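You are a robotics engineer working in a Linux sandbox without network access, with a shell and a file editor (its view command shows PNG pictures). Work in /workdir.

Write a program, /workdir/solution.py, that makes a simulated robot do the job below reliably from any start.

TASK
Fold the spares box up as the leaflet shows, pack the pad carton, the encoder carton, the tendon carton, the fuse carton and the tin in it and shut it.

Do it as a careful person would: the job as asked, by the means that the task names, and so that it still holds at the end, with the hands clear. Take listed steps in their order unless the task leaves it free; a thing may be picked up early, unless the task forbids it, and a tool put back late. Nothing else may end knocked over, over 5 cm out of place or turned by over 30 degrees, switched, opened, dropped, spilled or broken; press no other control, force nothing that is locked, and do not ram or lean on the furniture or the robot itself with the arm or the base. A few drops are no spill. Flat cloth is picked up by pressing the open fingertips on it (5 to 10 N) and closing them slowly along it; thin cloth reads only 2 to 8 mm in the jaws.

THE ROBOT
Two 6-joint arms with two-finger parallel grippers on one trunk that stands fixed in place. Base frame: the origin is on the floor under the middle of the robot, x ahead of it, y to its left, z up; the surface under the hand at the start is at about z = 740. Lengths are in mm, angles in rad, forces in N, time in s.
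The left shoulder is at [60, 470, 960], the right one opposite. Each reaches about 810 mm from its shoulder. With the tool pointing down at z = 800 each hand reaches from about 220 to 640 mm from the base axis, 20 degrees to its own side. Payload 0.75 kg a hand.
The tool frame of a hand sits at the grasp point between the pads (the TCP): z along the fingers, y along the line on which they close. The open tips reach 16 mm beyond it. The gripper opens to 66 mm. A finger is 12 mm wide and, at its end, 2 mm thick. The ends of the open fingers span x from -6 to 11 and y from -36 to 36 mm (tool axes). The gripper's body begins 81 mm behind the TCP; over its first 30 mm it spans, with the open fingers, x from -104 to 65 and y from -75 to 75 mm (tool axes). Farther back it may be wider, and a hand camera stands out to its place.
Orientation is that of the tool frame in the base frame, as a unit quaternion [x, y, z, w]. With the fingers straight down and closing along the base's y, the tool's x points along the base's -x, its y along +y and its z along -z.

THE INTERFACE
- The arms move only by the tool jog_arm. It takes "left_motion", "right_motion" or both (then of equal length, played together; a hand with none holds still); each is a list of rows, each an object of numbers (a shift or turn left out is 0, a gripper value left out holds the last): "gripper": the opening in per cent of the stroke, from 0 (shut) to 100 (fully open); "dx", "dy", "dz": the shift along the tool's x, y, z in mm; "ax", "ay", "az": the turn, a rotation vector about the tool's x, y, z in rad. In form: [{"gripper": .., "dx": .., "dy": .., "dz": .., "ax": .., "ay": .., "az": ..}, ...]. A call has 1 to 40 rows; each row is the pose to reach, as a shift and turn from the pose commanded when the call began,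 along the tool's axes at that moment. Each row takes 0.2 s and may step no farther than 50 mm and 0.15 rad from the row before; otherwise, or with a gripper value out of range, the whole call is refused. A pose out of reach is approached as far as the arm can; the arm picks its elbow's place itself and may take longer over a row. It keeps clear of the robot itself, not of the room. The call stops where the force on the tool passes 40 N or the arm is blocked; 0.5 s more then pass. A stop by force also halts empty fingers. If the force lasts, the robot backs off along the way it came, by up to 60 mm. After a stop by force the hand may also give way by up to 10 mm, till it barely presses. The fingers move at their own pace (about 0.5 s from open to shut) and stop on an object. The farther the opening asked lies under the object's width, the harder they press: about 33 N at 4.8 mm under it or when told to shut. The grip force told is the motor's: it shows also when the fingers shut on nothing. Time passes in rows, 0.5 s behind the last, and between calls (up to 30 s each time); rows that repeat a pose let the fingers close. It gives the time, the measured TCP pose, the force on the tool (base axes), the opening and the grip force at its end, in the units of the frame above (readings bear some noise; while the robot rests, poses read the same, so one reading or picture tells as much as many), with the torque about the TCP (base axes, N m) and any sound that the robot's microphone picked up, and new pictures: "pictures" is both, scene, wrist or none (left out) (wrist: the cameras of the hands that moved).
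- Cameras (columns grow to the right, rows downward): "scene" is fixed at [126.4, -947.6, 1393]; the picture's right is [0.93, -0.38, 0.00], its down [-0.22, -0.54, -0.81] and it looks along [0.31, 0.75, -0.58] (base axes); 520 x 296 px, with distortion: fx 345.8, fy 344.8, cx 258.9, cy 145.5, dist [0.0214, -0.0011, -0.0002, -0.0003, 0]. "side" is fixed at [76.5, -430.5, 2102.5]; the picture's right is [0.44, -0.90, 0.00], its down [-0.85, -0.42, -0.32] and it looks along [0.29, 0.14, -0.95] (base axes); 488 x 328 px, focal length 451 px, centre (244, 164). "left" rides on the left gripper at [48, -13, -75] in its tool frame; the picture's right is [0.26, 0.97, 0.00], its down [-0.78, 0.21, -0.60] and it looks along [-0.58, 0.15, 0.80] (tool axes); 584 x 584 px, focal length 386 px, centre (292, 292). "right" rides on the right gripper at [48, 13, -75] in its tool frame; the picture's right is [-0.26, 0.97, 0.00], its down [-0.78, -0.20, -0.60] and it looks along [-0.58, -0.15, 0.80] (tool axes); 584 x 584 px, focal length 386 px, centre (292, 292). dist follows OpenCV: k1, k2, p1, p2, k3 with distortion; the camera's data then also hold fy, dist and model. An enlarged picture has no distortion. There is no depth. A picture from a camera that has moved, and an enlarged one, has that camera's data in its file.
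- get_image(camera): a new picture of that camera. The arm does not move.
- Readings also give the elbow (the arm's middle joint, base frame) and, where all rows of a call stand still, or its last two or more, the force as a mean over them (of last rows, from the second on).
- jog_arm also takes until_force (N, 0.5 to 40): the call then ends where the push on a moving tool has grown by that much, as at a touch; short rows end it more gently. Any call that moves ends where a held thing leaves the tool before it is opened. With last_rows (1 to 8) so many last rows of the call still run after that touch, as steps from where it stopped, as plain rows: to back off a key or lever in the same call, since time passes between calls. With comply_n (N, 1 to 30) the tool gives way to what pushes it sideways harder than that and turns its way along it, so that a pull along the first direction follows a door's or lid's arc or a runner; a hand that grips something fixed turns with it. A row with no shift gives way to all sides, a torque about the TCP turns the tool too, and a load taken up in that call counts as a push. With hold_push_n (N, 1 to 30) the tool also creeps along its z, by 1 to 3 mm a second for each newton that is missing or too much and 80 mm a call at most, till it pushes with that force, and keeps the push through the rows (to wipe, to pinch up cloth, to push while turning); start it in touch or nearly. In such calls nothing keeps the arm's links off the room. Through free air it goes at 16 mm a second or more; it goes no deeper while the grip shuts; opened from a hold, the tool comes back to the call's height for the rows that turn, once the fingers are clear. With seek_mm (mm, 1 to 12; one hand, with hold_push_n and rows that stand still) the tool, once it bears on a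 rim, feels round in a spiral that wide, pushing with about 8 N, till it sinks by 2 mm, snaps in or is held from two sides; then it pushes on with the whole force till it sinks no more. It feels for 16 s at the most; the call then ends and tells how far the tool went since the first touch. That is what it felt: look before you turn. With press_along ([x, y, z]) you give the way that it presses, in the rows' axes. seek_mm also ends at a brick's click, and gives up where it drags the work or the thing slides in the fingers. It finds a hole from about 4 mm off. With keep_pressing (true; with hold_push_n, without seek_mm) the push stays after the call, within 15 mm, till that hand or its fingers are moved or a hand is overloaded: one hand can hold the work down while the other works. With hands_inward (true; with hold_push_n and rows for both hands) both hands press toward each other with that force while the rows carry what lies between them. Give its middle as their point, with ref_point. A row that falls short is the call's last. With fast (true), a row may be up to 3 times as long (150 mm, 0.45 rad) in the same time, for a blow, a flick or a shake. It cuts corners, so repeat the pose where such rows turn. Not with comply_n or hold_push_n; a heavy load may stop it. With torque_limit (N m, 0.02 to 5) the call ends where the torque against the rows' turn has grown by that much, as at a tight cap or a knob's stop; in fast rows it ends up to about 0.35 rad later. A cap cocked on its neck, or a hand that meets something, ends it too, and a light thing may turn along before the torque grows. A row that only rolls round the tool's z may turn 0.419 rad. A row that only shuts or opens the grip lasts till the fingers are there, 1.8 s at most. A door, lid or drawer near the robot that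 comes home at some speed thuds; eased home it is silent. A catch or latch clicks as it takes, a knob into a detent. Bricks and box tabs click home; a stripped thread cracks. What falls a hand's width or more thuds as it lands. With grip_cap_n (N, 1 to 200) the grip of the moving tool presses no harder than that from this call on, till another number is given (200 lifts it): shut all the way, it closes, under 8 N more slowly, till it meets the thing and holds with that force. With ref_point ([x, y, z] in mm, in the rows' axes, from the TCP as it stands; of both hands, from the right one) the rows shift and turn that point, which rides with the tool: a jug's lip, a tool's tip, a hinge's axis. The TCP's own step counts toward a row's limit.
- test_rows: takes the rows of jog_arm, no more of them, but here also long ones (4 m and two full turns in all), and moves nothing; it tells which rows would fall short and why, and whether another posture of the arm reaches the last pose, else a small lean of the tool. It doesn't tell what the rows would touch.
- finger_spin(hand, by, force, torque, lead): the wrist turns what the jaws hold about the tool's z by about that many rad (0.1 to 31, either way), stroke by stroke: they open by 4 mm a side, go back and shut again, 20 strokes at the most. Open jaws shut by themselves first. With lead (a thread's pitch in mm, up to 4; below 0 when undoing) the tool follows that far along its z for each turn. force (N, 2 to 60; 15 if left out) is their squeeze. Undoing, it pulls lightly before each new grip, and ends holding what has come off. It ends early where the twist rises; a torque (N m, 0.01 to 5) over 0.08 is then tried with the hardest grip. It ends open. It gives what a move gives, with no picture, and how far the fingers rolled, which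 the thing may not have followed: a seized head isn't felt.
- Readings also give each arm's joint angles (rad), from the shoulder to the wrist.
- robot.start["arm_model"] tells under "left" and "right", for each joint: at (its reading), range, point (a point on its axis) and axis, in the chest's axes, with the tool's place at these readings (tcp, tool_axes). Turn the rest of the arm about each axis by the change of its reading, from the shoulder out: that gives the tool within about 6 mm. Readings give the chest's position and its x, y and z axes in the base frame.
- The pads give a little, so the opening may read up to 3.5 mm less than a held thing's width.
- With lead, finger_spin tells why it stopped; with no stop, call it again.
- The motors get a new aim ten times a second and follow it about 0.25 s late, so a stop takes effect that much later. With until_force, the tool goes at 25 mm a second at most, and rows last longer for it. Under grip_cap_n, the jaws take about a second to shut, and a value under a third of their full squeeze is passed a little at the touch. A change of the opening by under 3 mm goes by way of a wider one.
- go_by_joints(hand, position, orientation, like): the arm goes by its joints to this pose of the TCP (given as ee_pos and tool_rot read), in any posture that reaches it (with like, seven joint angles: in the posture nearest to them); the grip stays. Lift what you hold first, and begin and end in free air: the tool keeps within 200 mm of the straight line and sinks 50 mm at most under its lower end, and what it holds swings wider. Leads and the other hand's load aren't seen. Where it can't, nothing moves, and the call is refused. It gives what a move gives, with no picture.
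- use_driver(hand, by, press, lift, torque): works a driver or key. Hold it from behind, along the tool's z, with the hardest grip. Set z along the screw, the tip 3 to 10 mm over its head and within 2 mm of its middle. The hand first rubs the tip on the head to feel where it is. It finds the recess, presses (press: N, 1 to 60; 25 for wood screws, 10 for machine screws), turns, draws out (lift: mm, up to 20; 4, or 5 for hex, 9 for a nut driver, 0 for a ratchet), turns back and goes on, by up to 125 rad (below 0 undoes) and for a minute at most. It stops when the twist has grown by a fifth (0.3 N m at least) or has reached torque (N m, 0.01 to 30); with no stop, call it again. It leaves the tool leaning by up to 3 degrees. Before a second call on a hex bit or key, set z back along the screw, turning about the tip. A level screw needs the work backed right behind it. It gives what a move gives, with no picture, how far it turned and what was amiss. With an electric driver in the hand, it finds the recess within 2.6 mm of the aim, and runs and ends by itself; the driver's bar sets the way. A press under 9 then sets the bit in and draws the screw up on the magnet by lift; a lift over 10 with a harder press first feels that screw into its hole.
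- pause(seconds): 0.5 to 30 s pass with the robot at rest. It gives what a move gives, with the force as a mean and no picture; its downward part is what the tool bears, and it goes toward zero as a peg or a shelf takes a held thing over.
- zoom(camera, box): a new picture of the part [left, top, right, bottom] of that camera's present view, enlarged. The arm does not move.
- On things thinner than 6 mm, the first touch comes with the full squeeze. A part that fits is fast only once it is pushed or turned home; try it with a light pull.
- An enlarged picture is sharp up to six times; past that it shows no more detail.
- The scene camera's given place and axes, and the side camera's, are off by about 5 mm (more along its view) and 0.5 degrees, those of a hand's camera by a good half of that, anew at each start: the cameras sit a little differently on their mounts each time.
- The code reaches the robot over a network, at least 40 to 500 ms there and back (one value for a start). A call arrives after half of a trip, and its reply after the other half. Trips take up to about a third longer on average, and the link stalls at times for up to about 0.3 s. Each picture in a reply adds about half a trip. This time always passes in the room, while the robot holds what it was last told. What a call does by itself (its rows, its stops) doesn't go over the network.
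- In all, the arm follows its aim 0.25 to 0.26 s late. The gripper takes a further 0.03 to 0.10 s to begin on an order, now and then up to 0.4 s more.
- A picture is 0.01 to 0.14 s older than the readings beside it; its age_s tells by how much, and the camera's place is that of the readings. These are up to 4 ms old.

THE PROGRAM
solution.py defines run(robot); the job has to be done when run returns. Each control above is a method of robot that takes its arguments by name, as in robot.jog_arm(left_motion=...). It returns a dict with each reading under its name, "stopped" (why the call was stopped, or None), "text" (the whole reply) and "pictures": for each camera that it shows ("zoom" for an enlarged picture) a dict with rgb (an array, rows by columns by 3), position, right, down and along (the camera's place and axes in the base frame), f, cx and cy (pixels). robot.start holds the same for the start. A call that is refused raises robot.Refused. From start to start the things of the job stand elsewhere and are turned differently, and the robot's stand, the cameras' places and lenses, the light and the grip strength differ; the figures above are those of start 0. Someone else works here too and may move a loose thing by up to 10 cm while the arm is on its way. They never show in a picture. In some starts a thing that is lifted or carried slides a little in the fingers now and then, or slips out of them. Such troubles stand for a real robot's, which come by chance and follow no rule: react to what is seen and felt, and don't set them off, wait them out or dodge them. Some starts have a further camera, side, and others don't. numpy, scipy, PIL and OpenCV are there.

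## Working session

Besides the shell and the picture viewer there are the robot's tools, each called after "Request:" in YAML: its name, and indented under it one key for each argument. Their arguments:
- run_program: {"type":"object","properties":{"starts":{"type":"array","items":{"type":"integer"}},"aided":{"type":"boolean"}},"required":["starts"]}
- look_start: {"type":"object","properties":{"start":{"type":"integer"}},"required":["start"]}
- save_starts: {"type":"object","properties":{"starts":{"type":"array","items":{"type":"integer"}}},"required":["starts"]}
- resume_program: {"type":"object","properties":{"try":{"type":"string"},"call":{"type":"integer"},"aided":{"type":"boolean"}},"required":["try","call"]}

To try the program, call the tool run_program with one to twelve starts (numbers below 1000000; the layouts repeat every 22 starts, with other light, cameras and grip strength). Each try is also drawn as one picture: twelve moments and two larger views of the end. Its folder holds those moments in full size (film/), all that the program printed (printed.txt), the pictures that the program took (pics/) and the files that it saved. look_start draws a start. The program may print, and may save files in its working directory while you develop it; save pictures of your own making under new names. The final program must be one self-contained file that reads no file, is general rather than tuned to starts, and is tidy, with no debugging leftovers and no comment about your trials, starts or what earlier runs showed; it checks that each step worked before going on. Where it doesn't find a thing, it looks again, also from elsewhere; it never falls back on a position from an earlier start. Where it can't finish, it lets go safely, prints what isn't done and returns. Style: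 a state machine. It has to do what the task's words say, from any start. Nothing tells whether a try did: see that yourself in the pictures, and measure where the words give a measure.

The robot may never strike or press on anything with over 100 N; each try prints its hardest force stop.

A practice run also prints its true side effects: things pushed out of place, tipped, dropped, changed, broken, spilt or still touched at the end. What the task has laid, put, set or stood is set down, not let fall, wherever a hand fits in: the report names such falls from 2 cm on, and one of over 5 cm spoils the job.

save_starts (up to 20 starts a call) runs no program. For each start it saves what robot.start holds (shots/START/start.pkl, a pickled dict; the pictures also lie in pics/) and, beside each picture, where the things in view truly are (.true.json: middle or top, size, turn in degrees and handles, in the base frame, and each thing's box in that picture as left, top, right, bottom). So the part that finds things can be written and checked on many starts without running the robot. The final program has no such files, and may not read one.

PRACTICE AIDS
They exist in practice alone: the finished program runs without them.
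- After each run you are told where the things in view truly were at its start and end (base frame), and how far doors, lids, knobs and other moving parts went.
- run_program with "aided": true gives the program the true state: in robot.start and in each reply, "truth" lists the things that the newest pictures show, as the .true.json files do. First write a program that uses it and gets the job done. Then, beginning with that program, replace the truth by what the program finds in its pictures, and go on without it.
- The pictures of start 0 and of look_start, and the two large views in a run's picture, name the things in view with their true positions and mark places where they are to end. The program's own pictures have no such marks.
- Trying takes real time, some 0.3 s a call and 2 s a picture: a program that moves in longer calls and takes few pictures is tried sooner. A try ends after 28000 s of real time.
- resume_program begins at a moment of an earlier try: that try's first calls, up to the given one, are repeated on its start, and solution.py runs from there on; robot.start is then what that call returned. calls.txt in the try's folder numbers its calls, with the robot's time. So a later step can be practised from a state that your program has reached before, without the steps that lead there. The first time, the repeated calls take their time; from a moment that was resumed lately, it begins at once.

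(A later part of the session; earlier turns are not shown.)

Request:
run_program:
  starts: [87,80,98,106,99,100,88,89,90,91,92,93]
  aided: true

```text
start 87: the program ran to its end; ended at 1081 s after 512 calls; force stops 0; side effects: none; picture: runs/086_start87/film.png
truly, at the start (base frame, mm): spares box middle [421.0, -54.0, 741.0], turned 150.0 degrees; pad carton middle [509.0, 250.0, 749.0], turned -7.0 degrees; spares box inside top [420.0, -56.0, 743.0], turned 150.0 degrees; encoder carton middle [423.0, 240.0, 750.0], turned -114.0 degrees; tendon carton middle [493.0, 115.0, 752.0], turned -100.0 degrees; fuse carton middle [317.0, 209.0, 749.0], turned -127.0 degrees; tin middle [648.0, 145.0, 749.0], turned -83.0 degrees; spares box back wall middle [365.0, -152.0, 741.0], turned to 0.0 degrees (shut 90.0, open 0.0); spares box right back ear middle [272.0, -99.0, 741.0], turned to 0.0 degrees (shut 90.0, open 0.0); spares box right side middle [327.0, -1.0, 741.0], turned to -0.0 degrees (shut 90.0, open 0.0); spares box lid middle [312.0, -245.0, 741.0], turned to 0.0 degrees (shut 90.0, open 0.0); spares box right lid wing middle [227.0, -200.0, 741.0], turned to 0.0 degrees (shut 90.0, open 0.0); spares box left back ear middle [458.0, -204.0, 741.0], turned to 0.0 degrees (shut 90.0, open 0.0); spares box left side middle [514.0, -107.0, 741.0], turned to -0.0 degrees (shut 90.0, open 0.0); spares box front wall middle [476.0, 43.0, 741.0], turned to -0.0 degrees (shut 90.0, open 0.0); spares box right front ear middle [383.0, 96.0, 741.0], turned to -0.0 degrees (shut 90.0, open 0.0)
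truly, at the end (base frame, mm): spares box middle [385.0, -37.0, 742.0], turned 179.0 degrees; pad carton middle [509.0, 250.0, 749.0], turned -7.0 degrees; spares box inside top [385.0, -39.0, 743.0], turned 179.0 degrees; encoder carton middle [423.0, 240.0, 750.0], turned -114.0 degrees; tendon carton middle [601.0, 248.0, 749.0], turned -21.0 degrees; fuse carton middle [317.0, 209.0, 749.0], turned -127.0 degrees; tin middle [648.0, 145.0, 749.0], turned -83.0 degrees; spares box lid flap middle [381.0, -359.0, 742.0], turned to 0.5 degrees (shut 90.0, open 0.0); spares box right lid wing middle [298.0, -259.0, 760.0], turned to 67.8 degrees (shut 90.0, open 0.0); tennis ball middle [331.0, -589.0, 777.0], turned -50.0 degrees; spares box lid middle [383.0, -257.0, 741.0], turned to 0.2 degrees (shut 90.0, open 0.0); small white tray middle [331.0, -589.0, 751.0], turned -50.0 degrees; spares box left lid wing middle [479.0, -261.0, 742.0], turned to 0.7 degrees (shut 90.0, open 0.0); spares box back wall middle [384.0, -150.0, 742.0], turned to -0.3 degrees (shut 90.0, open 0.0); spares box right back ear middle [330.0, -123.0, 768.0], turned to 85.1 degrees (shut 90.0, open 0.0); spares box left back ear middle [438.0, -124.0, 768.0], turned to 85.4 degrees (shut 90.0, open 0.0)
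truly, parts that move: spares box back wall turns from 90 (shut) to 0 (open) degrees: 0 at the start, -0.6 to 0.3 on the way, -0.3 at the end; spares box right back ear turns from 90 (shut) to 0 (open) degrees: 0 at the start, -10.5 to 150.3 on the way, 85.1 at the end; spares box right side turns from 90 (shut) to 0 (open) degrees: -0 at the start, -0 to 139.7 on the way, 88.9 at the end; spares box lid turns from 90 (shut) to 0 (open) degrees: 0 at the start, -0.1 to 0.3 on the way, 0.2 at the end; spares box right lid wing turns from 90 (shut) to 0 (open) degrees: 0 at the start, 0 to 118.2 on the way, 67.8 at the end; spares box left back ear turns from 90 (shut) to 0 (open) degrees: 0 at the start, -6.4 to 151 on the way, 85.4 at the end; spares box left side turns from 90 (shut) to 0 (open) degrees: -0 at the start, -0 to 137.7 on the way, 88.6 at the end; spares box front wall turns from 90 (shut) to 0 (open) degrees: -0 at the start, -0.2 to 91.4 on the way, 89.6 at the end
Not done: the lid's wings and flap; the back wall; the packing; shutting the lid.

start 80: the program ran to its end; ended at 1253 s after 706 calls; force stops 0; side effects: none; picture: runs/086_start80/film.png
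truly, at the start (base frame, mm): spares box middle [352.0, -164.0, 741.0], turned -176.0 degrees; pad carton middle [352.0, 107.0, 749.0], turned 105.0 degrees; spares box inside top [352.0, -166.0, 743.0], turned -176.0 degrees; encoder carton middle [333.0, 206.0, 750.0], turned 29.0 degrees; tendon carton middle [562.0, 183.0, 749.0], turned -138.0 degrees; fuse carton middle [433.0, 133.0, 749.0], turned 119.0 degrees; tin middle [636.0, 120.0, 749.0], turned 178.0 degrees; spares box front wall middle [343.0, -52.0, 741.0], turned to -0.0 degrees (shut 90.0, open 0.0); spares box right side middle [245.0, -172.0, 741.0], turned to -0.0 degrees (shut 90.0, open 0.0); spares box wall top middle [341.0, -23.0, 741.0], turned to -0.0 degrees (shut 90.0, open 0.0); spares box right front ear middle [237.0, -60.0, 741.0], turned to -0.0 degrees (shut 90.0, open 0.0); spares box inner wall middle [339.0, 5.0, 741.0], turned to -0.0 degrees (shut 90.0, open 0.0); spares box left side middle [459.0, -155.0, 741.0], turned to -0.0 degrees (shut 90.0, open 0.0); spares box left front ear middle [450.0, -43.0, 741.0], turned to -0.0 degrees (shut 90.0, open 0.0); spares box back wall middle [361.0, -276.0, 741.0], turned to -0.0 degrees (shut 90.0, open 0.0); spares box right back ear middle [254.0, -284.0, 741.0], turned to 0.0 degrees (shut 90.0, open 0.0)
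truly, at the end (base frame, mm): spares box middle [379.0, -15.0, 741.0], turned 172.0 degrees; pad carton middle [339.0, -51.0, 752.0], turned 83.0 degrees; spares box inside top [379.0, -17.0, 743.0], turned 172.0 degrees; encoder carton middle [401.0, -72.0, 753.0], turned 83.0 degrees; tendon carton middle [348.0, 23.0, 752.0], turned -97.0 degrees; fuse carton middle [409.0, 24.0, 752.0], turned -7.0 degrees; tin middle [407.0, -17.0, 752.0], turned 97.0 degrees; tennis ball middle [449.0, -665.0, 777.0], turned -67.0 degrees; spares box back wall middle [367.0, -102.0, 767.0], turned to 88.1 degrees (shut 90.0, open 0.0); small white tray middle [449.0, -665.0, 751.0], turned -67.0 degrees; spares box left back ear middle [420.0, -105.0, 767.0], turned to 90.2 degrees (shut 90.0, open 0.0); spares box right back ear middle [315.0, -90.0, 767.0], turned to 90.2 degrees (shut 90.0, open 0.0); spares box wall top middle [390.0, 68.0, 793.0], turned to 75.6 degrees (shut 90.0, open 0.0); spares box front wall middle [391.0, 71.0, 767.0], turned to 89.6 degrees (shut 90.0, open 0.0); spares box inner wall middle [390.0, 64.0, 769.0], turned to 103.4 degrees (shut 90.0, open 0.0); spares box lid flap middle [389.0, 59.0, 767.0], turned to 86.3 degrees (shut 90.0, open 0.0)
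truly, parts that move: spares box front wall turns from 90 (shut) to 0 (open) degrees: -0 at the start, -1 to 91.8 on the way, 89.6 at the end; spares box right side turns from 90 (shut) to 0 (open) degrees: -0 at the start, -0 to 142.1 on the way, 89.5 at the end; spares box wall top turns from 90 (shut) to 0 (open) degrees: -0 at the start, -0 to 79.5 on the way, 75.6 at the end; spares box right front ear turns from 90 (shut) to 0 (open) degrees: -0 at the start, -16.1 to 150.8 on the way, 89.6 at the end; spares box inner wall turns from 90 (shut) to 0 (open) degrees: -0 at the start, -0 to 124 on the way, 103.4 at the end; spares box left side turns from 90 (shut) to 0 (open) degrees: -0 at the start, -0 to 141.8 on the way, 89.5 at the end; spares box left front ear turns from 90 (shut) to 0 (open) degrees: -0 at the start, -11.2 to 148.4 on the way, 89.6 at the end; spares box back wall turns from 90 (shut) to 0 (open) degrees: -0 at the start, -0.6 to 90.5 on the way, 88.1 at the end
The box is folded, packed and shut.

start 98: the program ran to its end; ended at 1978 s after 943 calls; force stops 0; side effects: none; picture: runs/086_start98/film.png
truly, at the start (base frame, mm): spares box middle [396.0, -192.0, 742.0], turned 177.0 degrees; pad carton middle [521.0, 144.0, 749.0], turned 28.0 degrees; spares box inside top [396.0, -193.0, 743.0], turned 177.0 degrees; encoder carton middle [545.0, 33.0, 750.0], turned 103.0 degrees; tendon carton middle [413.0, 146.0, 749.0], turned 61.0 degrees; fuse carton middle [420.0, 72.0, 749.0], turned -86.0 degrees; tin middle [311.0, 68.0, 749.0], turned 23.0 degrees; spares box right front ear middle [296.0, -73.0, 742.0], turned to -0.0 degrees (shut 90.0, open 0.0); spares box front wall middle [403.0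, -80.0, 742.0], turned to -0.0 degrees (shut 90.0, open 0.0); spares box right side middle [289.0, -185.0, 742.0], turned to -0.0 degrees (shut 90.0, open 0.0); spares box wall top middle [405.0, -51.0, 742.0], turned to -0.0 degrees (shut 90.0, open 0.0); spares box inner wall middle [407.0, -22.0, 742.0], turned to 0.0 degrees (shut 90.0, open 0.0); spares box left front ear middle [510.0, -86.0, 742.0], turned to -0.0 degrees (shut 90.0, open 0.0); spares box left side middle [503.0, -198.0, 742.0], turned to -0.0 degrees (shut 90.0, open 0.0); spares box right back ear middle [283.0, -297.0, 742.0], turned to -0.0 degrees (shut 90.0, open 0.0); spares box back wall middle [389.0, -304.0, 742.0], turned to -0.1 degrees (shut 90.0, open 0.0)
truly, at the end (base frame, mm): spares box middle [383.0, -28.0, 741.0], turned 178.0 degrees; pad carton middle [350.0, -66.0, 752.0], turned -92.0 degrees; spares box inside top [383.0, -30.0, 743.0], turned 178.0 degrees; encoder carton middle [410.0, -79.0, 753.0], turned 89.0 degrees; tendon carton middle [347.0, 6.0, 752.0], turned 89.0 degrees; fuse carton middle [414.0, 15.0, 752.0], turned 179.0 degrees; tin middle [407.0, -29.0, 752.0], turned 141.0 degrees; tennis ball middle [521.0, -620.0, 777.0], turned -119.0 degrees; spares box back wall middle [380.0, -115.0, 767.0], turned to 88.4 degrees (shut 90.0, open 0.0); small white tray middle [521.0, -620.0, 751.0], turned -119.0 degrees; spares box left back ear middle [433.0, -113.0, 767.0], turned to 89.5 degrees (shut 90.0, open 0.0); leaflet middle [680.0, -283.0, 873.0], turned -85.0 degrees; spares box wall top middle [385.0, 55.0, 793.0], turned to 74.5 degrees (shut 90.0, open 0.0); spares box right front ear middle [333.0, 57.0, 767.0], turned to 89.6 degrees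 (shut 90.0, open 0.0); spares box front wall middle [385.0, 59.0, 767.0], turned to 89.7 degrees (shut 90.0, open 0.0); spares box inner wall middle [385.0, 52.0, 769.0], turned to 104.4 degrees (shut 90.0, open 0.0)
truly, parts that move: spares box right front ear turns from 90 (shut) to 0 (open) degrees: -0 at the start, -11 to 149.8 on the way, 89.6 at the end; spares box front wall turns from 90 (shut) to 0 (open) degrees: -0 at the start, -0.2 to 91.6 on the way, 89.7 at the end; spares box right side turns from 90 (shut) to 0 (open) degrees: -0 at the start, -0 to 139.9 on the way, 89.5 at the end; spares box wall top turns from 90 (shut) to 0 (open) degrees: -0 at the start, -0 to 80.1 on the way, 74.5 at the end; spares box inner wall turns from 90 (shut) to 0 (open) degrees: 0 at the start, 0 to 135.1 on the way, 104.4 at the end; spares box left front ear turns from 90 (shut) to 0 (open) degrees: -0 at the start, -10.7 to 150.6 on the way, 89.6 at the end; spares box left side turns from 90 (shut) to 0 (open) degrees: -0 at the start, -0 to 141.5 on the way, 89.5 at the end; spares box right back ear turns from 90 (shut) to 0 (open) degrees: -0 at the start, -10.9 to 150.7 on the way, 89.5 at the end
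Trouble with the side walls: out of reach.
The box is folded, packed and shut.

start 106: the program ran to its end; ended at 1514 s after 853 calls; force stops 3, the hardest at 40 N; side effects: none; picture: runs/086_start106/film.png
truly, at the start (base frame, mm): spares box middle [440.0, -136.0, 741.0], turned 157.0 degrees; pad carton middle [453.0, 40.0, 752.0], turned -98.0 degrees; spares box inside top [439.0, -138.0, 743.0], turned 157.0 degrees; encoder carton middle [539.0, 115.0, 750.0], turned -148.0 degrees; tendon carton middle [578.0, 31.0, 751.0], turned -95.0 degrees; fuse carton middle [299.0, 157.0, 749.0], turned -32.0 degrees; tin middle [660.0, 116.0, 749.0], turned -15.0 degrees; spares box right side middle [342.0, -94.0, 741.0], turned to 0.0 degrees (shut 90.0, open 0.0); spares box back wall middle [396.0, -240.0, 741.0], turned to 0.0 degrees (shut 90.0, open 0.0); spares box right back ear middle [298.0, -197.0, 741.0], turned to 0.0 degrees (shut 90.0, open 0.0); spares box left side middle [539.0, -178.0, 741.0], turned to -0.0 degrees (shut 90.0, open 0.0); spares box front wall middle [484.0, -33.0, 741.0], turned to -0.0 degrees (shut 90.0, open 0.0); spares box left back ear middle [495.0, -281.0, 741.0], turned to 0.0 degrees (shut 90.0, open 0.0); spares box right front ear middle [386.0, 9.0, 742.0], turned to -0.0 degrees (shut 90.0, open 0.0); spares box lid middle [354.0, -338.0, 741.0], turned to 0.0 degrees (shut 90.0, open 0.0); spares box right lid wing middle [264.0, -303.0, 741.0], turned to 0.0 degrees (shut 90.0, open 0.0)
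truly, at the end (base frame, mm): spares box middle [377.0, -42.0, 741.0], turned -179.0 degrees; pad carton middle [346.0, -83.0, 752.0], turned -89.0 degrees; spares box inside top [377.0, -44.0, 743.0], turned -179.0 degrees; encoder carton middle [410.0, -98.0, 753.0], turned 91.0 degrees; tendon carton middle [343.0, -13.0, 752.0], turned 92.0 degrees; fuse carton middle [404.0, 1.0, 752.0], turned -179.0 degrees; tin middle [408.0, -43.0, 752.0], turned -15.0 degrees; spares box right back ear middle [325.0, -126.0, 767.0], turned to 89.6 degrees (shut 90.0, open 0.0); spares box back wall middle [379.0, -129.0, 767.0], turned to 89.9 degrees (shut 90.0, open 0.0); spares box left back ear middle [432.0, -124.0, 767.0], turned to 89.7 degrees (shut 90.0, open 0.0); spares box lid middle [377.0, -47.0, 789.0], turned to 92.4 degrees (shut 90.0, open 0.0); spares box wall top middle [376.0, 42.0, 793.0], turned to 80.6 degrees (shut 90.0, open 0.0); spares box right lid wing middle [301.0, -46.0, 769.0], turned to 91.2 degrees (shut 90.0, open 0.0); spares box front wall middle [376.0, 45.0, 767.0], turned to 89.5 degrees (shut 90.0, open 0.0); spares box right front ear middle [323.0, 41.0, 767.0], turned to 89.6 degrees (shut 90.0, open 0.0); spares box right side middle [295.0, -43.0, 767.0], turned to 89.5 degrees (shut 90.0, open 0.0)
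truly, parts that move: spares box right side turns from 90 (shut) to 0 (open) degrees: 0 at the start, 0 to 143.5 on the way, 89.5 at the end; spares box back wall turns from 90 (shut) to 0 (open) degrees: 0 at the start, -0.7 to 90.5 on the way, 89.9 at the end; spares box right back ear turns from 90 (shut) to 0 (open) degrees: 0 at the start, -19.6 to 150.3 on the way, 89.6 at the end; spares box left side turns from 90 (shut) to 0 (open) degrees: -0 at the start, -0 to 141 on the way, 89.2 at the end; spares box front wall turns from 90 (shut) to 0 (open) degrees: -0 at the start, -0.3 to 90.5 on the way, 89.5 at the end; spares box left back ear turns from 90 (shut) to 0 (open) degrees: 0 at the start, -9.9 to 150.6 on the way, 89.7 at the end; spares box right front ear turns from 90 (shut) to 0 (open) degrees: -0 at the start, -19.7 to 151 on the way, 89.6 at the end; spares box lid turns from 90 (shut) to 0 (open) degrees: 0 at the start, -1.1 to 92.4 on the way, 92.4 at the end
Trouble with the lid's wings and flap: stopped in row 2 (right hand): the force on the tool passed its limit at 40 N (the readings are from after the stop); the commanded pose is now the measured one.
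Trouble with the lid's wings and flap: stopped in row 10 (right hand): the force on the tool passed its limit at 40 N (the readings are from after the stop); the commanded pose is now the measured one.
Trouble with the lid's wings and flap: stopped in row 6 (right hand): the force on the tool passed its limit at 40 N (the readings are from after the stop); the commanded pose is now the measured one.
Trouble with shutting the lid: the box does not look as it should.
The box is folded, packed and shut.

start 99: the program ran to its end; ended at 1289 s after 711 calls; force stops 2, the hardest at 40 N; side effects: none; picture: runs/086_start99/film.png
truly, at the start (base frame, mm): spares box middle [474.0, -125.0, 742.0], turned -176.0 degrees; pad carton middle [642.0, 170.0, 749.0], turned 169.0 degrees; spares box inside top [474.0, -126.0, 743.0], turned -176.0 degrees; encoder carton middle [318.0, 96.0, 750.0], turned -162.0 degrees; tendon carton middle [449.0, 133.0, 749.0], turned -173.0 degrees; fuse carton middle [557.0, 153.0, 749.0], turned -40.0 degrees; tin middle [341.0, -12.0, 752.0], turned 161.0 degrees; spares box right side middle [367.0, -132.0, 741.0], turned to -0.0 degrees (shut 90.0, open 0.0); spares box right front ear middle [360.0, -20.0, 741.0], turned to -0.0 degrees (shut 90.0, open 0.0); spares box right back ear middle [375.0, -244.0, 741.0], turned to 0.0 degrees (shut 90.0, open 0.0); spares box front wall middle [466.0, -13.0, 741.0], turned to 0.0 degrees (shut 90.0, open 0.0); spares box back wall middle [482.0, -237.0, 742.0], turned to -0.0 degrees (shut 90.0, open 0.0); spares box wall top middle [464.0, 16.0, 741.0], turned to -0.0 degrees (shut 90.0, open 0.0); spares box inner wall middle [462.0, 44.0, 742.0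], turned to -0.0 degrees (shut 90.0, open 0.0); spares box right lid wing middle [393.0, -354.0, 741.0], turned to 0.0 degrees (shut 90.0, open 0.0); spares box left side middle [581.0, -117.0, 741.0], turned to -0.0 degrees (shut 90.0, open 0.0)
truly, at the end (base frame, mm): spares box middle [395.0, -19.0, 741.0], turned 180.0 degrees; pad carton middle [364.0, -58.0, 752.0], turned 90.0 degrees; spares box inside top [395.0, -21.0, 743.0], turned 180.0 degrees; encoder carton middle [424.0, -67.0, 753.0], turned 90.0 degrees; tendon carton middle [359.0, 16.0, 752.0], turned 90.0 degrees; fuse carton middle [420.0, 27.0, 752.0], turned 179.0 degrees; tin middle [421.0, -16.0, 752.0], turned 71.0 degrees; tennis ball middle [473.0, -655.0, 777.0], turned -86.0 degrees; spares box right back ear middle [341.0, -102.0, 767.0], turned to 89.7 degrees (shut 90.0, open 0.0); spares box back wall middle [395.0, -107.0, 767.0], turned to 87.7 degrees (shut 90.0, open 0.0); small white tray middle [473.0, -655.0, 751.0], turned -86.0 degrees; spares box left back ear middle [448.0, -103.0, 767.0], turned to 89.7 degrees (shut 90.0, open 0.0); spares box wall top middle [395.0, 64.0, 793.0], turned to 75.1 degrees (shut 90.0, open 0.0); spares box right front ear middle [343.0, 64.0, 767.0], turned to 89.6 degrees (shut 90.0, open 0.0); spares box front wall middle [396.0, 68.0, 767.0], turned to 89.7 degrees (shut 90.0, open 0.0); spares box inner wall middle [395.0, 60.0, 769.0], turned to 103.8 degrees (shut 90.0, open 0.0)
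truly, parts that move: spares box right side turns from 90 (shut) to 0 (open) degrees: -0 at the start, -0 to 139.5 on the way, 89.6 at the end; spares box right front ear turns from 90 (shut) to 0 (open) degrees: -0 at the start, -10.1 to 150.1 on the way, 89.6 at the end; spares box right back ear turns from 90 (shut) to 0 (open) degrees: 0 at the start, -10.1 to 150.2 on the way, 89.7 at the end; spares box front wall turns from 90 (shut) to 0 (open) degrees: 0 at the start, -0.2 to 91.1 on the way, 89.7 at the end; spares box back wall turns from 90 (shut) to 0 (open) degrees: -0 at the start, -0.6 to 90.5 on the way, 87.7 at the end; spares box wall top turns from 90 (shut) to 0 (open) degrees: -0 at the start, -2.6 to 80 on the way, 75.1 at the end; spares box inner wall turns from 90 (shut) to 0 (open) degrees: -0 at the start, -0 to 126.8 on the way, 103.8 at the end; spares box right lid wing turns from 90 (shut) to 0 (open) degrees: 0 at the start, 0 to 158.9 on the way, 89 at the end
Trouble with the side walls: stopped in row 1 (right hand): the force on the tool passed its limit at 40 N (the readings are from after the stop); the commanded pose is now the measured one.
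Trouble with the side walls: stopped in row 3 (right hand): the force on the tool passed its limit at 40 N (the readings are from after the stop); the commanded pose is now the measured one.
The box is folded, packed and shut.

start 100: the program ran to its end; ended at 1457 s after 718 calls; force stops 0; side effects: none; picture: runs/086_start100/film.png
truly, at the start (base frame, mm): spares box middle [316.0, -248.0, 741.0], turned -167.0 degrees; pad carton middle [461.0, -43.0, 749.0], turned 80.0 degrees; spares box inside top [316.0, -250.0, 743.0], turned -167.0 degrees; encoder carton middle [548.0, -48.0, 750.0], turned -55.0 degrees; tendon carton middle [556.0, 137.0, 749.0], turned 51.0 degrees; fuse carton middle [345.0, 54.0, 749.0], turned 64.0 degrees; tin middle [639.0, 80.0, 749.0], turned 49.0 degrees; spares box left side middle [420.0, -224.0, 741.0], turned to -0.0 degrees (shut 90.0, open 0.0); spares box left front ear middle [395.0, -115.0, 741.0], turned to -0.0 degrees (shut 90.0, open 0.0); spares box front wall middle [290.0, -139.0, 741.0], turned to -0.0 degrees (shut 90.0, open 0.0); spares box wall top middle [284.0, -111.0, 741.0], turned to -0.0 degrees (shut 90.0, open 0.0); spares box inner wall middle [277.0, -83.0, 741.0], turned to -0.0 degrees (shut 90.0, open 0.0); spares box left back ear middle [446.0, -333.0, 741.0], turned to 0.0 degrees (shut 90.0, open 0.0); spares box back wall middle [342.0, -358.0, 741.0], turned to -0.0 degrees (shut 90.0, open 0.0); spares box right side middle [212.0, -273.0, 741.0], turned to -0.0 degrees (shut 90.0, open 0.0); spares box right front ear middle [186.0, -163.0, 741.0], turned to -0.0 degrees (shut 90.0, open 0.0)
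truly, at the end (base frame, mm): spares box middle [377.0, -21.0, 741.0], turned 177.0 degrees; pad carton middle [341.0, -61.0, 752.0], turned 87.0 degrees; spares box inside top [377.0, -23.0, 743.0], turned 177.0 degrees; encoder carton middle [402.0, -73.0, 753.0], turned -93.0 degrees; tendon carton middle [345.0, 16.0, 752.0], turned 87.0 degrees; fuse carton middle [407.0, 23.0, 752.0], turned 178.0 degrees; tin middle [406.0, -21.0, 752.0], turned 2.0 degrees; spares box back wall middle [373.0, -109.0, 767.0], turned to 87.7 degrees (shut 90.0, open 0.0); spares box right back ear middle [320.0, -102.0, 767.0], turned to 89.8 degrees (shut 90.0, open 0.0); spares box left back ear middle [426.0, -107.0, 767.0], turned to 89.8 degrees (shut 90.0, open 0.0); tennis ball middle [522.0, -665.0, 777.0], turned -50.0 degrees; spares box wall top middle [381.0, 62.0, 793.0], turned to 80.8 degrees (shut 90.0, open 0.0); spares box right front ear middle [329.0, 65.0, 767.0], turned to 89.6 degrees (shut 90.0, open 0.0); spares box front wall middle [381.0, 65.0, 767.0], turned to 89.5 degrees (shut 90.0, open 0.0); small white tray middle [522.0, -665.0, 751.0], turned -50.0 degrees; spares box inner wall middle [381.0, 58.0, 768.0], turned to 98.3 degrees (shut 90.0, open 0.0)
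truly, parts that move: spares box left side turns from 90 (shut) to 0 (open) degrees: -0 at the start, -0 to 136 on the way, 89.6 at the end; spares box left front ear turns from 90 (shut) to 0 (open) degrees: -0 at the start, -3 to 149.2 on the way, 89.6 at the end; spares box front wall turns from 90 (shut) to 0 (open) degrees: -0 at the start, -0.2 to 91.3 on the way, 89.5 at the end; spares box wall top turns from 90 (shut) to 0 (open) degrees: -0 at the start, -0.1 to 97.4 on the way, 80.8 at the end; spares box inner wall turns from 90 (shut) to 0 (open) degrees: -0 at the start, -1.4 to 108.8 on the way, 98.3 at the end; spares box left back ear turns from 90 (shut) to 0 (open) degrees: 0 at the start, -3 to 150.4 on the way, 89.8 at the end; spares box back wall turns from 90 (shut) to 0 (open) degrees: -0 at the start, -0.5 to 90.5 on the way, 87.7 at the end; spares box right side turns from 90 (shut) to 0 (open) degrees: -0 at the start, -0 to 141.3 on the way, 89.6 at the end
Trouble with shutting the lid: the box does not look as it should.
The box is folded, packed and shut.

start 88: the program ran to its end; ended at 1352 s after 737 calls; force stops 0; side effects: none; picture: runs/086_start88/film.png
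truly, at the start (base frame, mm): spares box middle [360.0, -265.0, 742.0], turned -152.0 degrees; pad carton middle [457.0, 20.0, 749.0], turned -128.0 degrees; spares box inside top [361.0, -267.0, 743.0], turned -152.0 degrees; encoder carton middle [557.0, -66.0, 750.0], turned 175.0 degrees; tendon carton middle [582.0, 55.0, 749.0], turned 145.0 degrees; fuse carton middle [351.0, 91.0, 749.0], turned -154.0 degrees; tin middle [485.0, -106.0, 749.0], turned 98.0 degrees; spares box back wall middle [412.0, -364.0, 742.0], turned to -0.1 degrees (shut 90.0, open 0.0); spares box lid middle [462.0, -459.0, 741.0], turned to 0.1 degrees (shut 90.0, open 0.0); spares box left back ear middle [507.0, -314.0, 742.0], turned to -0.0 degrees (shut 90.0, open 0.0); spares box left lid wing middle [549.0, -417.0, 741.0], turned to 0.0 degrees (shut 90.0, open 0.0); spares box right back ear middle [317.0, -414.0, 742.0], turned to -0.0 degrees (shut 90.0, open 0.0); spares box right lid wing middle [378.0, -507.0, 741.0], turned to 0.0 degrees (shut 90.0, open 0.0); spares box left side middle [455.0, -215.0, 742.0], turned to -0.0 degrees (shut 90.0, open 0.0); spares box lid flap middle [510.0, -550.0, 741.0], turned to -0.0 degrees (shut 90.0, open 0.0); spares box right side middle [265.0, -315.0, 742.0], turned to -0.0 degrees (shut 90.0, open 0.0)
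truly, at the end (base frame, mm): spares box middle [368.0, -28.0, 741.0], turned -179.0 degrees; pad carton middle [337.0, -69.0, 752.0], turned -90.0 degrees; spares box inside top [368.0, -30.0, 743.0], turned -179.0 degrees; encoder carton middle [398.0, -76.0, 753.0], turned -89.0 degrees; tendon carton middle [335.0, 3.0, 752.0], turned 90.0 degrees; fuse carton middle [395.0, 15.0, 752.0], turned -179.0 degrees; tin middle [397.0, -22.0, 752.0], turned 173.0 degrees; spares box back wall middle [370.0, -116.0, 767.0], turned to 87.7 degrees (shut 90.0, open 0.0); spares box right back ear middle [316.0, -112.0, 767.0], turned to 89.7 degrees (shut 90.0, open 0.0); spares box left back ear middle [423.0, -111.0, 767.0], turned to 89.7 degrees (shut 90.0, open 0.0); spares box wall top middle [367.0, 56.0, 793.0], turned to 82.9 degrees (shut 90.0, open 0.0); spares box front wall middle [367.0, 59.0, 767.0], turned to 89.5 degrees (shut 90.0, open 0.0); spares box right front ear middle [315.0, 55.0, 767.0], turned to 89.6 degrees (shut 90.0, open 0.0); spares box inner wall middle [367.0, 52.0, 768.0], turned to 96.2 degrees (shut 90.0, open 0.0); spares box lid middle [368.0, -35.0, 790.0], turned to 94.2 degrees (shut 90.0, open 0.0); spares box left front ear middle [420.0, 56.0, 767.0], turned to 89.6 degrees (shut 90.0, open 0.0)
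truly, parts that move: spares box back wall turns from 90 (shut) to 0 (open) degrees: -0.1 at the start, -0.5 to 90.5 on the way, 87.7 at the end; spares box lid turns from 90 (shut) to 0 (open) degrees: 0.1 at the start, -0.8 to 94.2 on the way, 94.2 at the end; spares box left back ear turns from 90 (shut) to 0 (open) degrees: -0 at the start, -10.2 to 150.8 on the way, 89.7 at the end; spares box left lid wing turns from 90 (shut) to 0 (open) degrees: 0 at the start, 0 to 160.8 on the way, 90 at the end; spares box right back ear turns from 90 (shut) to 0 (open) degrees: -0 at the start, -12.4 to 149.6 on the way, 89.7 at the end; spares box right lid wing turns from 90 (shut) to 0 (open) degrees: 0 at the start, 0 to 158.5 on the way, 88.8 at the end; spares box left side turns from 90 (shut) to 0 (open) degrees: -0 at the start, -0 to 141.1 on the way, 89.5 at the end; spares box lid flap turns from 90 (shut) to 0 (open) degrees: -0 at the start, -0 to 113.4 on the way, 85.6 at the end
The box is folded, packed and shut.

start 89: the program ran to its end; ended at 1282 s after 734 calls; force stops 0; side effects: none; picture: runs/086_start89/film.png
truly, at the start (base frame, mm): spares box middle [414.0, -131.0, 741.0], turned 167.0 degrees; pad carton middle [397.0, 126.0, 749.0], turned -133.0 degrees; spares box inside top [414.0, -132.0, 743.0], turned 167.0 degrees; encoder carton middle [493.0, 282.0, 750.0], turned -4.0 degrees; tendon carton middle [570.0, 101.0, 749.0], turned 128.0 degrees; fuse carton middle [304.0, 121.0, 749.0], turned -138.0 degrees; tin middle [586.0, 221.0, 749.0], turned 96.0 degrees; spares box right side middle [310.0, -106.0, 741.0], turned to -0.0 degrees (shut 90.0, open 0.0); spares box right front ear middle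 [336.0, 4.0, 741.0], turned to -0.0 degrees (shut 90.0, open 0.0); spares box front wall middle [440.0, -22.0, 741.0], turned to -0.0 degrees (shut 90.0, open 0.0); spares box wall top middle [447.0, 7.0, 741.0], turned to -0.0 degrees (shut 90.0, open 0.0); spares box inner wall middle [454.0, 34.0, 741.0], turned to -0.0 degrees (shut 90.0, open 0.0); spares box right back ear middle [284.0, -215.0, 741.0], turned to 0.0 degrees (shut 90.0, open 0.0); spares box back wall middle [388.0, -240.0, 741.0], turned to -0.0 degrees (shut 90.0, open 0.0); spares box left side middle [518.0, -156.0, 741.0], turned to -0.0 degrees (shut 90.0, open 0.0); spares box left front ear middle [544.0, -46.0, 741.0], turned to -0.0 degrees (shut 90.0, open 0.0)
truly, at the end (base frame, mm): spares box middle [392.0, -38.0, 741.0], turned 179.0 degrees; pad carton middle [360.0, -79.0, 752.0], turned 89.0 degrees; spares box inside top [392.0, -40.0, 743.0], turned 179.0 degrees; encoder carton middle [420.0, -94.0, 753.0], turned -90.0 degrees; tendon carton middle [355.0, -7.0, 752.0], turned -91.0 degrees; fuse carton middle [419.0, 4.0, 752.0], turned 179.0 degrees; tin middle [419.0, -41.0, 752.0], turned 7.0 degrees; tennis ball middle [343.0, -583.0, 777.0], turned -48.0 degrees; small white tray middle [343.0, -583.0, 751.0], turned -48.0 degrees; spares box right back ear middle [338.0, -121.0, 767.0], turned to 89.5 degrees (shut 90.0, open 0.0); spares box back wall middle [391.0, -126.0, 767.0], turned to 87.6 degrees (shut 90.0, open 0.0); spares box left back ear middle [444.0, -122.0, 767.0], turned to 89.5 degrees (shut 90.0, open 0.0); spares box lid middle [392.0, -45.0, 790.0], turned to 93.9 degrees (shut 90.0, open 0.0); spares box wall top middle [393.0, 46.0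, 793.0], turned to 75.8 degrees (shut 90.0, open 0.0); spares box right lid wing middle [314.0, -41.0, 770.0], turned to 88.0 degrees (shut 90.0, open 0.0); spares box right front ear middle [340.0, 46.0, 767.0], turned to 89.6 degrees (shut 90.0, open 0.0)
truly, parts that move: spares box right side turns from 90 (shut) to 0 (open) degrees: -0 at the start, -0 to 142.4 on the way, 89.5 at the end; spares box right front ear turns from 90 (shut) to 0 (open) degrees: -0 at the start, -16.9 to 150.3 on the way, 89.6 at the end; spares box front wall turns from 90 (shut) to 0 (open) degrees: -0 at the start, -0.2 to 91.1 on the way, 89.6 at the end; spares box wall top turns from 90 (shut) to 0 (open) degrees: -0 at the start, -0 to 80.7 on the way, 75.8 at the end; spares box inner wall turns from 90 (shut) to 0 (open) degrees: -0 at the start, -0 to 120.5 on the way, 103.2 at the end; spares box right back ear turns from 90 (shut) to 0 (open) degrees: 0 at the start, -16.9 to 150.4 on the way, 89.5 at the end; spares box back wall turns from 90 (shut) to 0 (open) degrees: -0 at the start, -1.1 to 90.5 on the way, 87.6 at the end; spares box left side turns from 90 (shut) to 0 (open) degrees: -0 at the start, -0 to 141.8 on the way, 89.5 at the end
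The box is folded, packed and shut.

start 90: the program ran to its end; ended at 1424 s after 702 calls; force stops 0; side effects: none; picture: runs/086_start90/film.png
truly, at the start (base frame, mm): spares box middle [433.0, -151.0, 741.0], turned 176.0 degrees; pad carton middle [326.0, 60.0, 749.0], turned 157.0 degrees; spares box inside top [433.0, -153.0, 743.0], turned 176.0 degrees; encoder carton middle [505.0, 153.0, 750.0], turned 67.0 degrees; tendon carton middle [325.0, 253.0, 749.0], turned 34.0 degrees; fuse carton middle [578.0, 156.0, 749.0], turned -41.0 degrees; tin middle [371.0, 163.0, 749.0], turned -116.0 degrees; spares box right front ear middle [335.0, -31.0, 741.0], turned to -0.0 degrees (shut 90.0, open 0.0); spares box right side middle [326.0, -143.0, 741.0], turned to -0.0 degrees (shut 90.0, open 0.0); spares box front wall middle [441.0, -39.0, 741.0], turned to -0.0 degrees (shut 90.0, open 0.0); spares box wall top middle [444.0, -11.0, 741.0], turned to -0.0 degrees (shut 90.0, open 0.0); spares box inner wall middle [446.0, 18.0, 741.0], turned to -0.0 degrees (shut 90.0, open 0.0); spares box right back ear middle [318.0, -255.0, 741.0], turned to 0.0 degrees (shut 90.0, open 0.0); spares box back wall middle [424.0, -263.0, 741.0], turned to -0.0 degrees (shut 90.0, open 0.0); spares box left front ear middle [548.0, -47.0, 741.0], turned to -0.0 degrees (shut 90.0, open 0.0); spares box left side middle [540.0, -160.0, 741.0], turned to -0.0 degrees (shut 90.0, open 0.0)
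truly, at the end (base frame, mm): spares box middle [385.0, -29.0, 741.0], turned 180.0 degrees; pad carton middle [352.0, -70.0, 752.0], turned 91.0 degrees; encoder carton middle [414.0, -81.0, 753.0], turned -89.0 degrees; tendon carton middle [349.0, 7.0, 752.0], turned -90.0 degrees; fuse carton middle [409.0, 13.0, 752.0], turned -179.0 degrees; tin middle [410.0, -30.0, 752.0], turned -41.0 degrees; tennis ball middle [546.0, -552.0, 777.0], turned -73.0 degrees; small white tray middle [546.0, -552.0, 751.0], turned -73.0 degrees; spares box right back ear middle [332.0, -112.0, 767.0], turned to 89.7 degrees (shut 90.0, open 0.0); spares box back wall middle [385.0, -117.0, 767.0], turned to 87.7 degrees (shut 90.0, open 0.0); spares box left back ear middle [438.0, -113.0, 767.0], turned to 89.8 degrees (shut 90.0, open 0.0); spares box wall top middle [386.0, 54.0, 793.0], turned to 81.7 degrees (shut 90.0, open 0.0); spares box right front ear middle [334.0, 54.0, 767.0], turned to 89.6 degrees (shut 90.0, open 0.0); spares box front wall middle [386.0, 58.0, 767.0], turned to 89.6 degrees (shut 90.0, open 0.0); spares box inner wall middle [386.0, 51.0, 768.0], turned to 98.6 degrees (shut 90.0, open 0.0); spares box lid flap middle [386.0, 46.0, 766.0], turned to 84.3 degrees (shut 90.0, open 0.0)
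truly, parts that move: spares box right front ear turns from 90 (shut) to 0 (open) degrees: -0 at the start, -11.2 to 149.8 on the way, 89.6 at the end; spares box right side turns from 90 (shut) to 0 (open) degrees: -0 at the start, -0 to 140 on the way, 89.5 at the end; spares box front wall turns from 90 (shut) to 0 (open) degrees: -0 at the start, -0.2 to 90.5 on the way, 89.6 at the end; spares box wall top turns from 90 (shut) to 0 (open) degrees: -0 at the start, -0 to 94 on the way, 81.7 at the end; spares box inner wall turns from 90 (shut) to 0 (open) degrees: -0 at the start, -2.2 to 109.3 on the way, 98.6 at the end; spares box right back ear turns from 90 (shut) to 0 (open) degrees: 0 at the start, -11.1 to 150.1 on the way, 89.7 at the end; spares box back wall turns from 90 (shut) to 0 (open) degrees: -0 at the start, -0.8 to 90.5 on the way, 87.7 at the end; spares box left front ear turns from 90 (shut) to 0 (open) degrees: -0 at the start, -9.8 to 150.4 on the way, 89.6 at the end
Trouble with the packing: the pad carton is not where it was.
Trouble with the packing: stopped in row 10 (left hand): the held thing left the tool; the commanded pose is now the measured one.
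The box is folded, packed and shut.

start 91: the program ran to its end; ended at 1546 s after 851 calls; force stops 0; side effects: none; picture: runs/086_start91/film.png
truly, at the start (base frame, mm): spares box middle [423.0, -46.0, 742.0], turned 175.0 degrees; pad carton middle [346.0, 125.0, 752.0], turned -156.0 degrees; spares box inside top [423.0, -48.0, 743.0], turned 175.0 degrees; encoder carton middle [336.0, 265.0, 750.0], turned -65.0 degrees; tendon carton middle [499.0, 131.0, 752.0], turned 133.0 degrees; fuse carton middle [623.0, 122.0, 749.0], turned 138.0 degrees; tin middle [435.0, 266.0, 749.0], turned -168.0 degrees; spares box right side middle [316.0, -37.0, 742.0], turned to -0.0 degrees (shut 90.0, open 0.0); spares box right back ear middle [307.0, -149.0, 741.0], turned to 0.0 degrees (shut 90.0, open 0.0); spares box right front ear middle [325.0, 75.0, 741.0], turned to -0.0 degrees (shut 90.0, open 0.0); spares box back wall middle [414.0, -158.0, 741.0], turned to 0.0 degrees (shut 90.0, open 0.0); spares box front wall middle [432.0, 66.0, 741.0], turned to -0.0 degrees (shut 90.0, open 0.0); spares box wall top middle [434.0, 95.0, 741.0], turned to -0.0 degrees (shut 90.0, open 0.0); spares box left side middle [530.0, -54.0, 741.0], turned to -0.0 degrees (shut 90.0, open 0.0); spares box inner wall middle [437.0, 123.0, 741.0], turned to 0.0 degrees (shut 90.0, open 0.0); spares box left back ear middle [521.0, -166.0, 741.0], turned to 0.0 degrees (shut 90.0, open 0.0)
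truly, at the end (base frame, mm): spares box middle [406.0, -41.0, 741.0], turned -178.0 degrees; pad carton middle [373.0, -81.0, 752.0], turned 92.0 degrees; spares box inside top [406.0, -42.0, 743.0], turned -178.0 degrees; encoder carton middle [436.0, -94.0, 753.0], turned 94.0 degrees; tendon carton middle [369.0, -4.0, 752.0], turned 92.0 degrees; fuse carton middle [431.0, 11.0, 752.0], turned -178.0 degrees; tin middle [433.0, -38.0, 752.0], turned 179.0 degrees; tennis ball middle [502.0, -581.0, 777.0], turned -54.0 degrees; small white tray middle [502.0, -581.0, 751.0], turned -54.0 degrees; spares box right back ear middle [355.0, -126.0, 767.0], turned to 89.4 degrees (shut 90.0, open 0.0); spares box back wall middle [408.0, -129.0, 767.0], turned to 86.2 degrees (shut 90.0, open 0.0); spares box left back ear middle [461.0, -123.0, 767.0], turned to 89.4 degrees (shut 90.0, open 0.0); spares box lid middle [406.0, -51.0, 813.0], turned to 79.3 degrees (shut 90.0, open 0.0); spares box right lid wing middle [328.0, -45.0, 794.0], turned to 88.3 degrees (shut 90.0, open 0.0); spares box wall top middle [403.0, 43.0, 792.0], turned to 92.8 degrees (shut 90.0, open 0.0); spares box lid flap middle [404.0, 33.0, 813.0], turned to 89.4 degrees (shut 90.0, open 0.0)
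truly, parts that move: spares box right side turns from 90 (shut) to 0 (open) degrees: -0 at the start, -0 to 139.5 on the way, 89.6 at the end; spares box right back ear turns from 90 (shut) to 0 (open) degrees: 0 at the start, -10.1 to 151 on the way, 89.4 at the end; spares box right front ear turns from 90 (shut) to 0 (open) degrees: -0 at the start, -10.1 to 150.3 on the way, 89.6 at the end; spares box back wall turns from 90 (shut) to 0 (open) degrees: 0 at the start, -0.8 to 90.6 on the way, 86.2 at the end; spares box front wall turns from 90 (shut) to 0 (open) degrees: -0 at the start, -0.2 to 90.9 on the way, 89.4 at the end; spares box wall top turns from 90 (shut) to 0 (open) degrees: -0 at the start, -0.1 to 94.2 on the way, 92.8 at the end; spares box left side turns from 90 (shut) to 0 (open) degrees: -0 at the start, -0 to 137.9 on the way, 89.6 at the end; spares box inner wall turns from 90 (shut) to 0 (open) degrees: 0 at the start, 0 to 123 on the way, 86.4 at the end
Not done: shutting the lid.

start 92: the program ran to its end; ended at 402 s after 210 calls; force stops 1, the hardest at 40 N; side effects: none; picture: runs/086_start92/film.png
truly, at the start (base frame, mm): spares box middle [492.0, -37.0, 741.0], turned -173.0 degrees; pad carton middle [297.0, 30.0, 749.0], turned -177.0 degrees; spares box inside top [493.0, -38.0, 743.0], turned -173.0 degrees; encoder carton middle [364.0, 302.0, 750.0], turned -13.0 degrees; tendon carton middle [441.0, 218.0, 749.0], turned -11.0 degrees; fuse carton middle [581.0, 275.0, 749.0], turned 168.0 degrees; tin middle [582.0, 161.0, 749.0], turned 108.0 degrees; spares box right side middle [386.0, -50.0, 741.0], turned to -0.0 degrees (shut 90.0, open 0.0); spares box right front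 ear middle [373.0, 62.0, 741.0], turned to -0.0 degrees (shut 90.0, open 0.0); spares box inner wall middle [472.0, 132.0, 741.0], turned to -0.0 degrees (shut 90.0, open 0.0); spares box right back ear middle [400.0, -161.0, 741.0], turned to 0.0 degrees (shut 90.0, open 0.0); spares box front wall middle [479.0, 75.0, 741.0], turned to -0.0 degrees (shut 90.0, open 0.0); spares box wall top middle [475.0, 103.0, 741.0], turned to -0.0 degrees (shut 90.0, open 0.0); spares box back wall middle [506.0, -148.0, 741.0], turned to -0.0 degrees (shut 90.0, open 0.0); spares box left front ear middle [585.0, 88.0, 741.0], turned to -0.0 degrees (shut 90.0, open 0.0); spares box right lid wing middle [423.0, -269.0, 741.0], turned to 0.0 degrees (shut 90.0, open 0.0)
truly, at the end (base frame, mm): spares box middle [530.0, -39.0, 741.0], turned -175.0 degrees; spares box inside top [531.0, -40.0, 743.0], turned -175.0 degrees; encoder carton middle [364.0, 302.0, 750.0], turned -13.0 degrees; tendon carton middle [441.0, 218.0, 749.0], turned -11.0 degrees; fuse carton middle [581.0, 275.0, 749.0], turned 168.0 degrees; tin middle [560.0, 348.0, 749.0], turned 107.0 degrees; spares box right lid wing middle [452.0, -269.0, 742.0], turned to 1.3 degrees (shut 90.0, open 0.0); spares box lid flap middle [557.0, -359.0, 741.0], turned to 0.0 degrees (shut 90.0, open 0.0); spares box right back ear middle [436.0, -159.0, 753.0], turned to 0.1 degrees (shut 90.0, open 0.0); spares box lid middle [548.0, -257.0, 742.0], turned to -0.0 degrees (shut 90.0, open 0.0); tennis ball middle [598.0, -525.0, 777.0], turned -125.0 degrees; small white tray middle [598.0, -525.0, 751.0], turned -125.0 degrees; spares box inner wall middle [517.0, 130.0, 742.0], turned to -0.1 degrees (shut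 90.0, open 0.0); spares box back wall middle [540.0, -151.0, 742.0], turned to 0.0 degrees (shut 90.0, open 0.0); spares box right front ear middle [417.0, 65.0, 753.0], turned to 0.0 degrees (shut 90.0, open 0.0); spares box wall top middle [519.0, 102.0, 742.0], turned to -0.1 degrees (shut 90.0, open 0.0)
truly, parts that move: spares box right side turns from 90 (shut) to 0 (open) degrees: -0 at the start, -0 to 58.8 on the way, 26.3 at the end; spares box right front ear turns from 90 (shut) to 0 (open) degrees: -0 at the start, -0 to -0 on the way, 0 at the end; spares box inner wall turns from 90 (shut) to 0 (open) degrees: -0 at the start, -0.1 to -0 on the way, -0.1 at the end; spares box right back ear turns from 90 (shut) to 0 (open) degrees: 0 at the start, 0 to 0.1 on the way, 0.1 at the end; spares box front wall turns from 90 (shut) to 0 (open) degrees: -0 at the start, -0 to 0.5 on the way, 0.3 at the end; spares box wall top turns from 90 (shut) to 0 (open) degrees: -0 at the start, -0.1 to -0 on the way, -0.1 at the end; spares box back wall turns from 90 (shut) to 0 (open) degrees: -0 at the start, -0 to 2.7 on the way, 0 at the end; spares box left front ear turns from 90 (shut) to 0 (open) degrees: -0 at the start, -0 to 0.5 on the way, 0.5 at the end
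Trouble with the side walls: stopped in row 1 (right hand): the force on the tool passed its limit at 40 N (the readings are from after the stop); the commanded pose is now the measured one.
Trouble with the side walls: the right hand has not got the card.
Trouble with the side walls: the right hand has not got the card.
Not done: the side walls; the ears; the front wall; the lid's wings and flap; the back wall; the packing; shutting the lid.

start 93: the program ran to its end; ended at 1271 s after 674 calls; force stops 0; side effects: none; picture: runs/086_start93/film.png
truly, at the start (base frame, mm): spares box middle [371.0, -184.0, 741.0], turned 178.0 degrees; pad carton middle [295.0, 175.0, 749.0], turned 79.0 degrees; spares box inside top [371.0, -186.0, 743.0], turned 178.0 degrees; encoder carton middle [600.0, 189.0, 750.0], turned -59.0 degrees; tendon carton middle [464.0, 200.0, 749.0], turned 20.0 degrees; fuse carton middle [532.0, 72.0, 749.0], turned 26.0 degrees; tin middle [321.0, -14.0, 752.0], turned 163.0 degrees; spares box front wall middle [376.0, -72.0, 741.0], turned to -0.0 degrees (shut 90.0, open 0.0); spares box right side middle [264.0, -180.0, 741.0], turned to 0.0 degrees (shut 90.0, open 0.0); spares box right front ear middle [269.0, -67.0, 741.0], turned to 0.0 degrees (shut 90.0, open 0.0); spares box wall top middle [377.0, -43.0, 741.0], turned to 0.0 degrees (shut 90.0, open 0.0); spares box inner wall middle [378.0, -15.0, 741.0], turned to 0.0 degrees (shut 90.0, open 0.0); spares box left side middle [478.0, -188.0, 741.0], turned to -0.0 degrees (shut 90.0, open 0.0); spares box left front ear middle [483.0, -76.0, 742.0], turned to -0.0 degrees (shut 90.0, open 0.0); spares box back wall middle [367.0, -296.0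, 741.0], turned to -0.0 degrees (shut 90.0, open 0.0); spares box right back ear middle [260.0, -292.0, 741.0], turned to 0.0 degrees (shut 90.0, open 0.0)
truly, at the end (base frame, mm): spares box middle [394.0, -33.0, 741.0], turned 180.0 degrees; pad carton middle [360.0, -74.0, 752.0], turned 89.0 degrees; spares box inside top [394.0, -35.0, 743.0], turned 180.0 degrees; encoder carton middle [421.0, -81.0, 753.0], turned -90.0 degrees; tendon carton middle [360.0, 1.0, 752.0], turned -91.0 degrees; fuse carton middle [420.0, 9.0, 752.0], turned -178.0 degrees; tin middle [422.0, -29.0, 752.0], turned -121.0 degrees; spares box back wall middle [393.0, -120.0, 767.0], turned to 89.8 degrees (shut 90.0, open 0.0); tennis ball middle [475.0, -680.0, 777.0], turned -70.0 degrees; spares box left back ear middle [446.0, -117.0, 767.0], turned to 89.6 degrees (shut 90.0, open 0.0); small white tray middle [475.0, -680.0, 751.0], turned -70.0 degrees; spares box wall top middle [395.0, 50.0, 793.0], turned to 76.4 degrees (shut 90.0, open 0.0); spares box right front ear middle [342.0, 51.0, 767.0], turned to 89.6 degrees (shut 90.0, open 0.0); spares box front wall middle [395.0, 54.0, 767.0], turned to 89.6 degrees (shut 90.0, open 0.0); spares box inner wall middle [395.0, 47.0, 769.0], turned to 102.6 degrees (shut 90.0, open 0.0); spares box lid middle [394.0, -38.0, 789.0], turned to 92.5 degrees (shut 90.0, open 0.0)
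truly, parts that move: spares box front wall turns from 90 (shut) to 0 (open) degrees: -0 at the start, -0.2 to 91.3 on the way, 89.6 at the end; spares box right side turns from 90 (shut) to 0 (open) degrees: 0 at the start, 0 to 142.4 on the way, 89.5 at the end; spares box right front ear turns from 90 (shut) to 0 (open) degrees: 0 at the start, -16.8 to 150.2 on the way, 89.6 at the end; spares box wall top turns from 90 (shut) to 0 (open) degrees: 0 at the start, -0.1 to 80.1 on the way, 76.4 at the end; spares box inner wall turns from 90 (shut) to 0 (open) degrees: 0 at the start, 0 to 110.4 on the way, 102.6 at the end; spares box left side turns from 90 (shut) to 0 (open) degrees: -0 at the start, -0 to 141.1 on the way, 89.5 at the end; spares box left front ear turns from 90 (shut) to 0 (open) degrees: -0 at the start, -9.9 to 148.3 on the way, 89.6 at the end; spares box back wall turns from 90 (shut) to 0 (open) degrees: -0 at the start, -0.9 to 90.5 on the way, 89.8 at the end
The box is folded, packed and shut.
```

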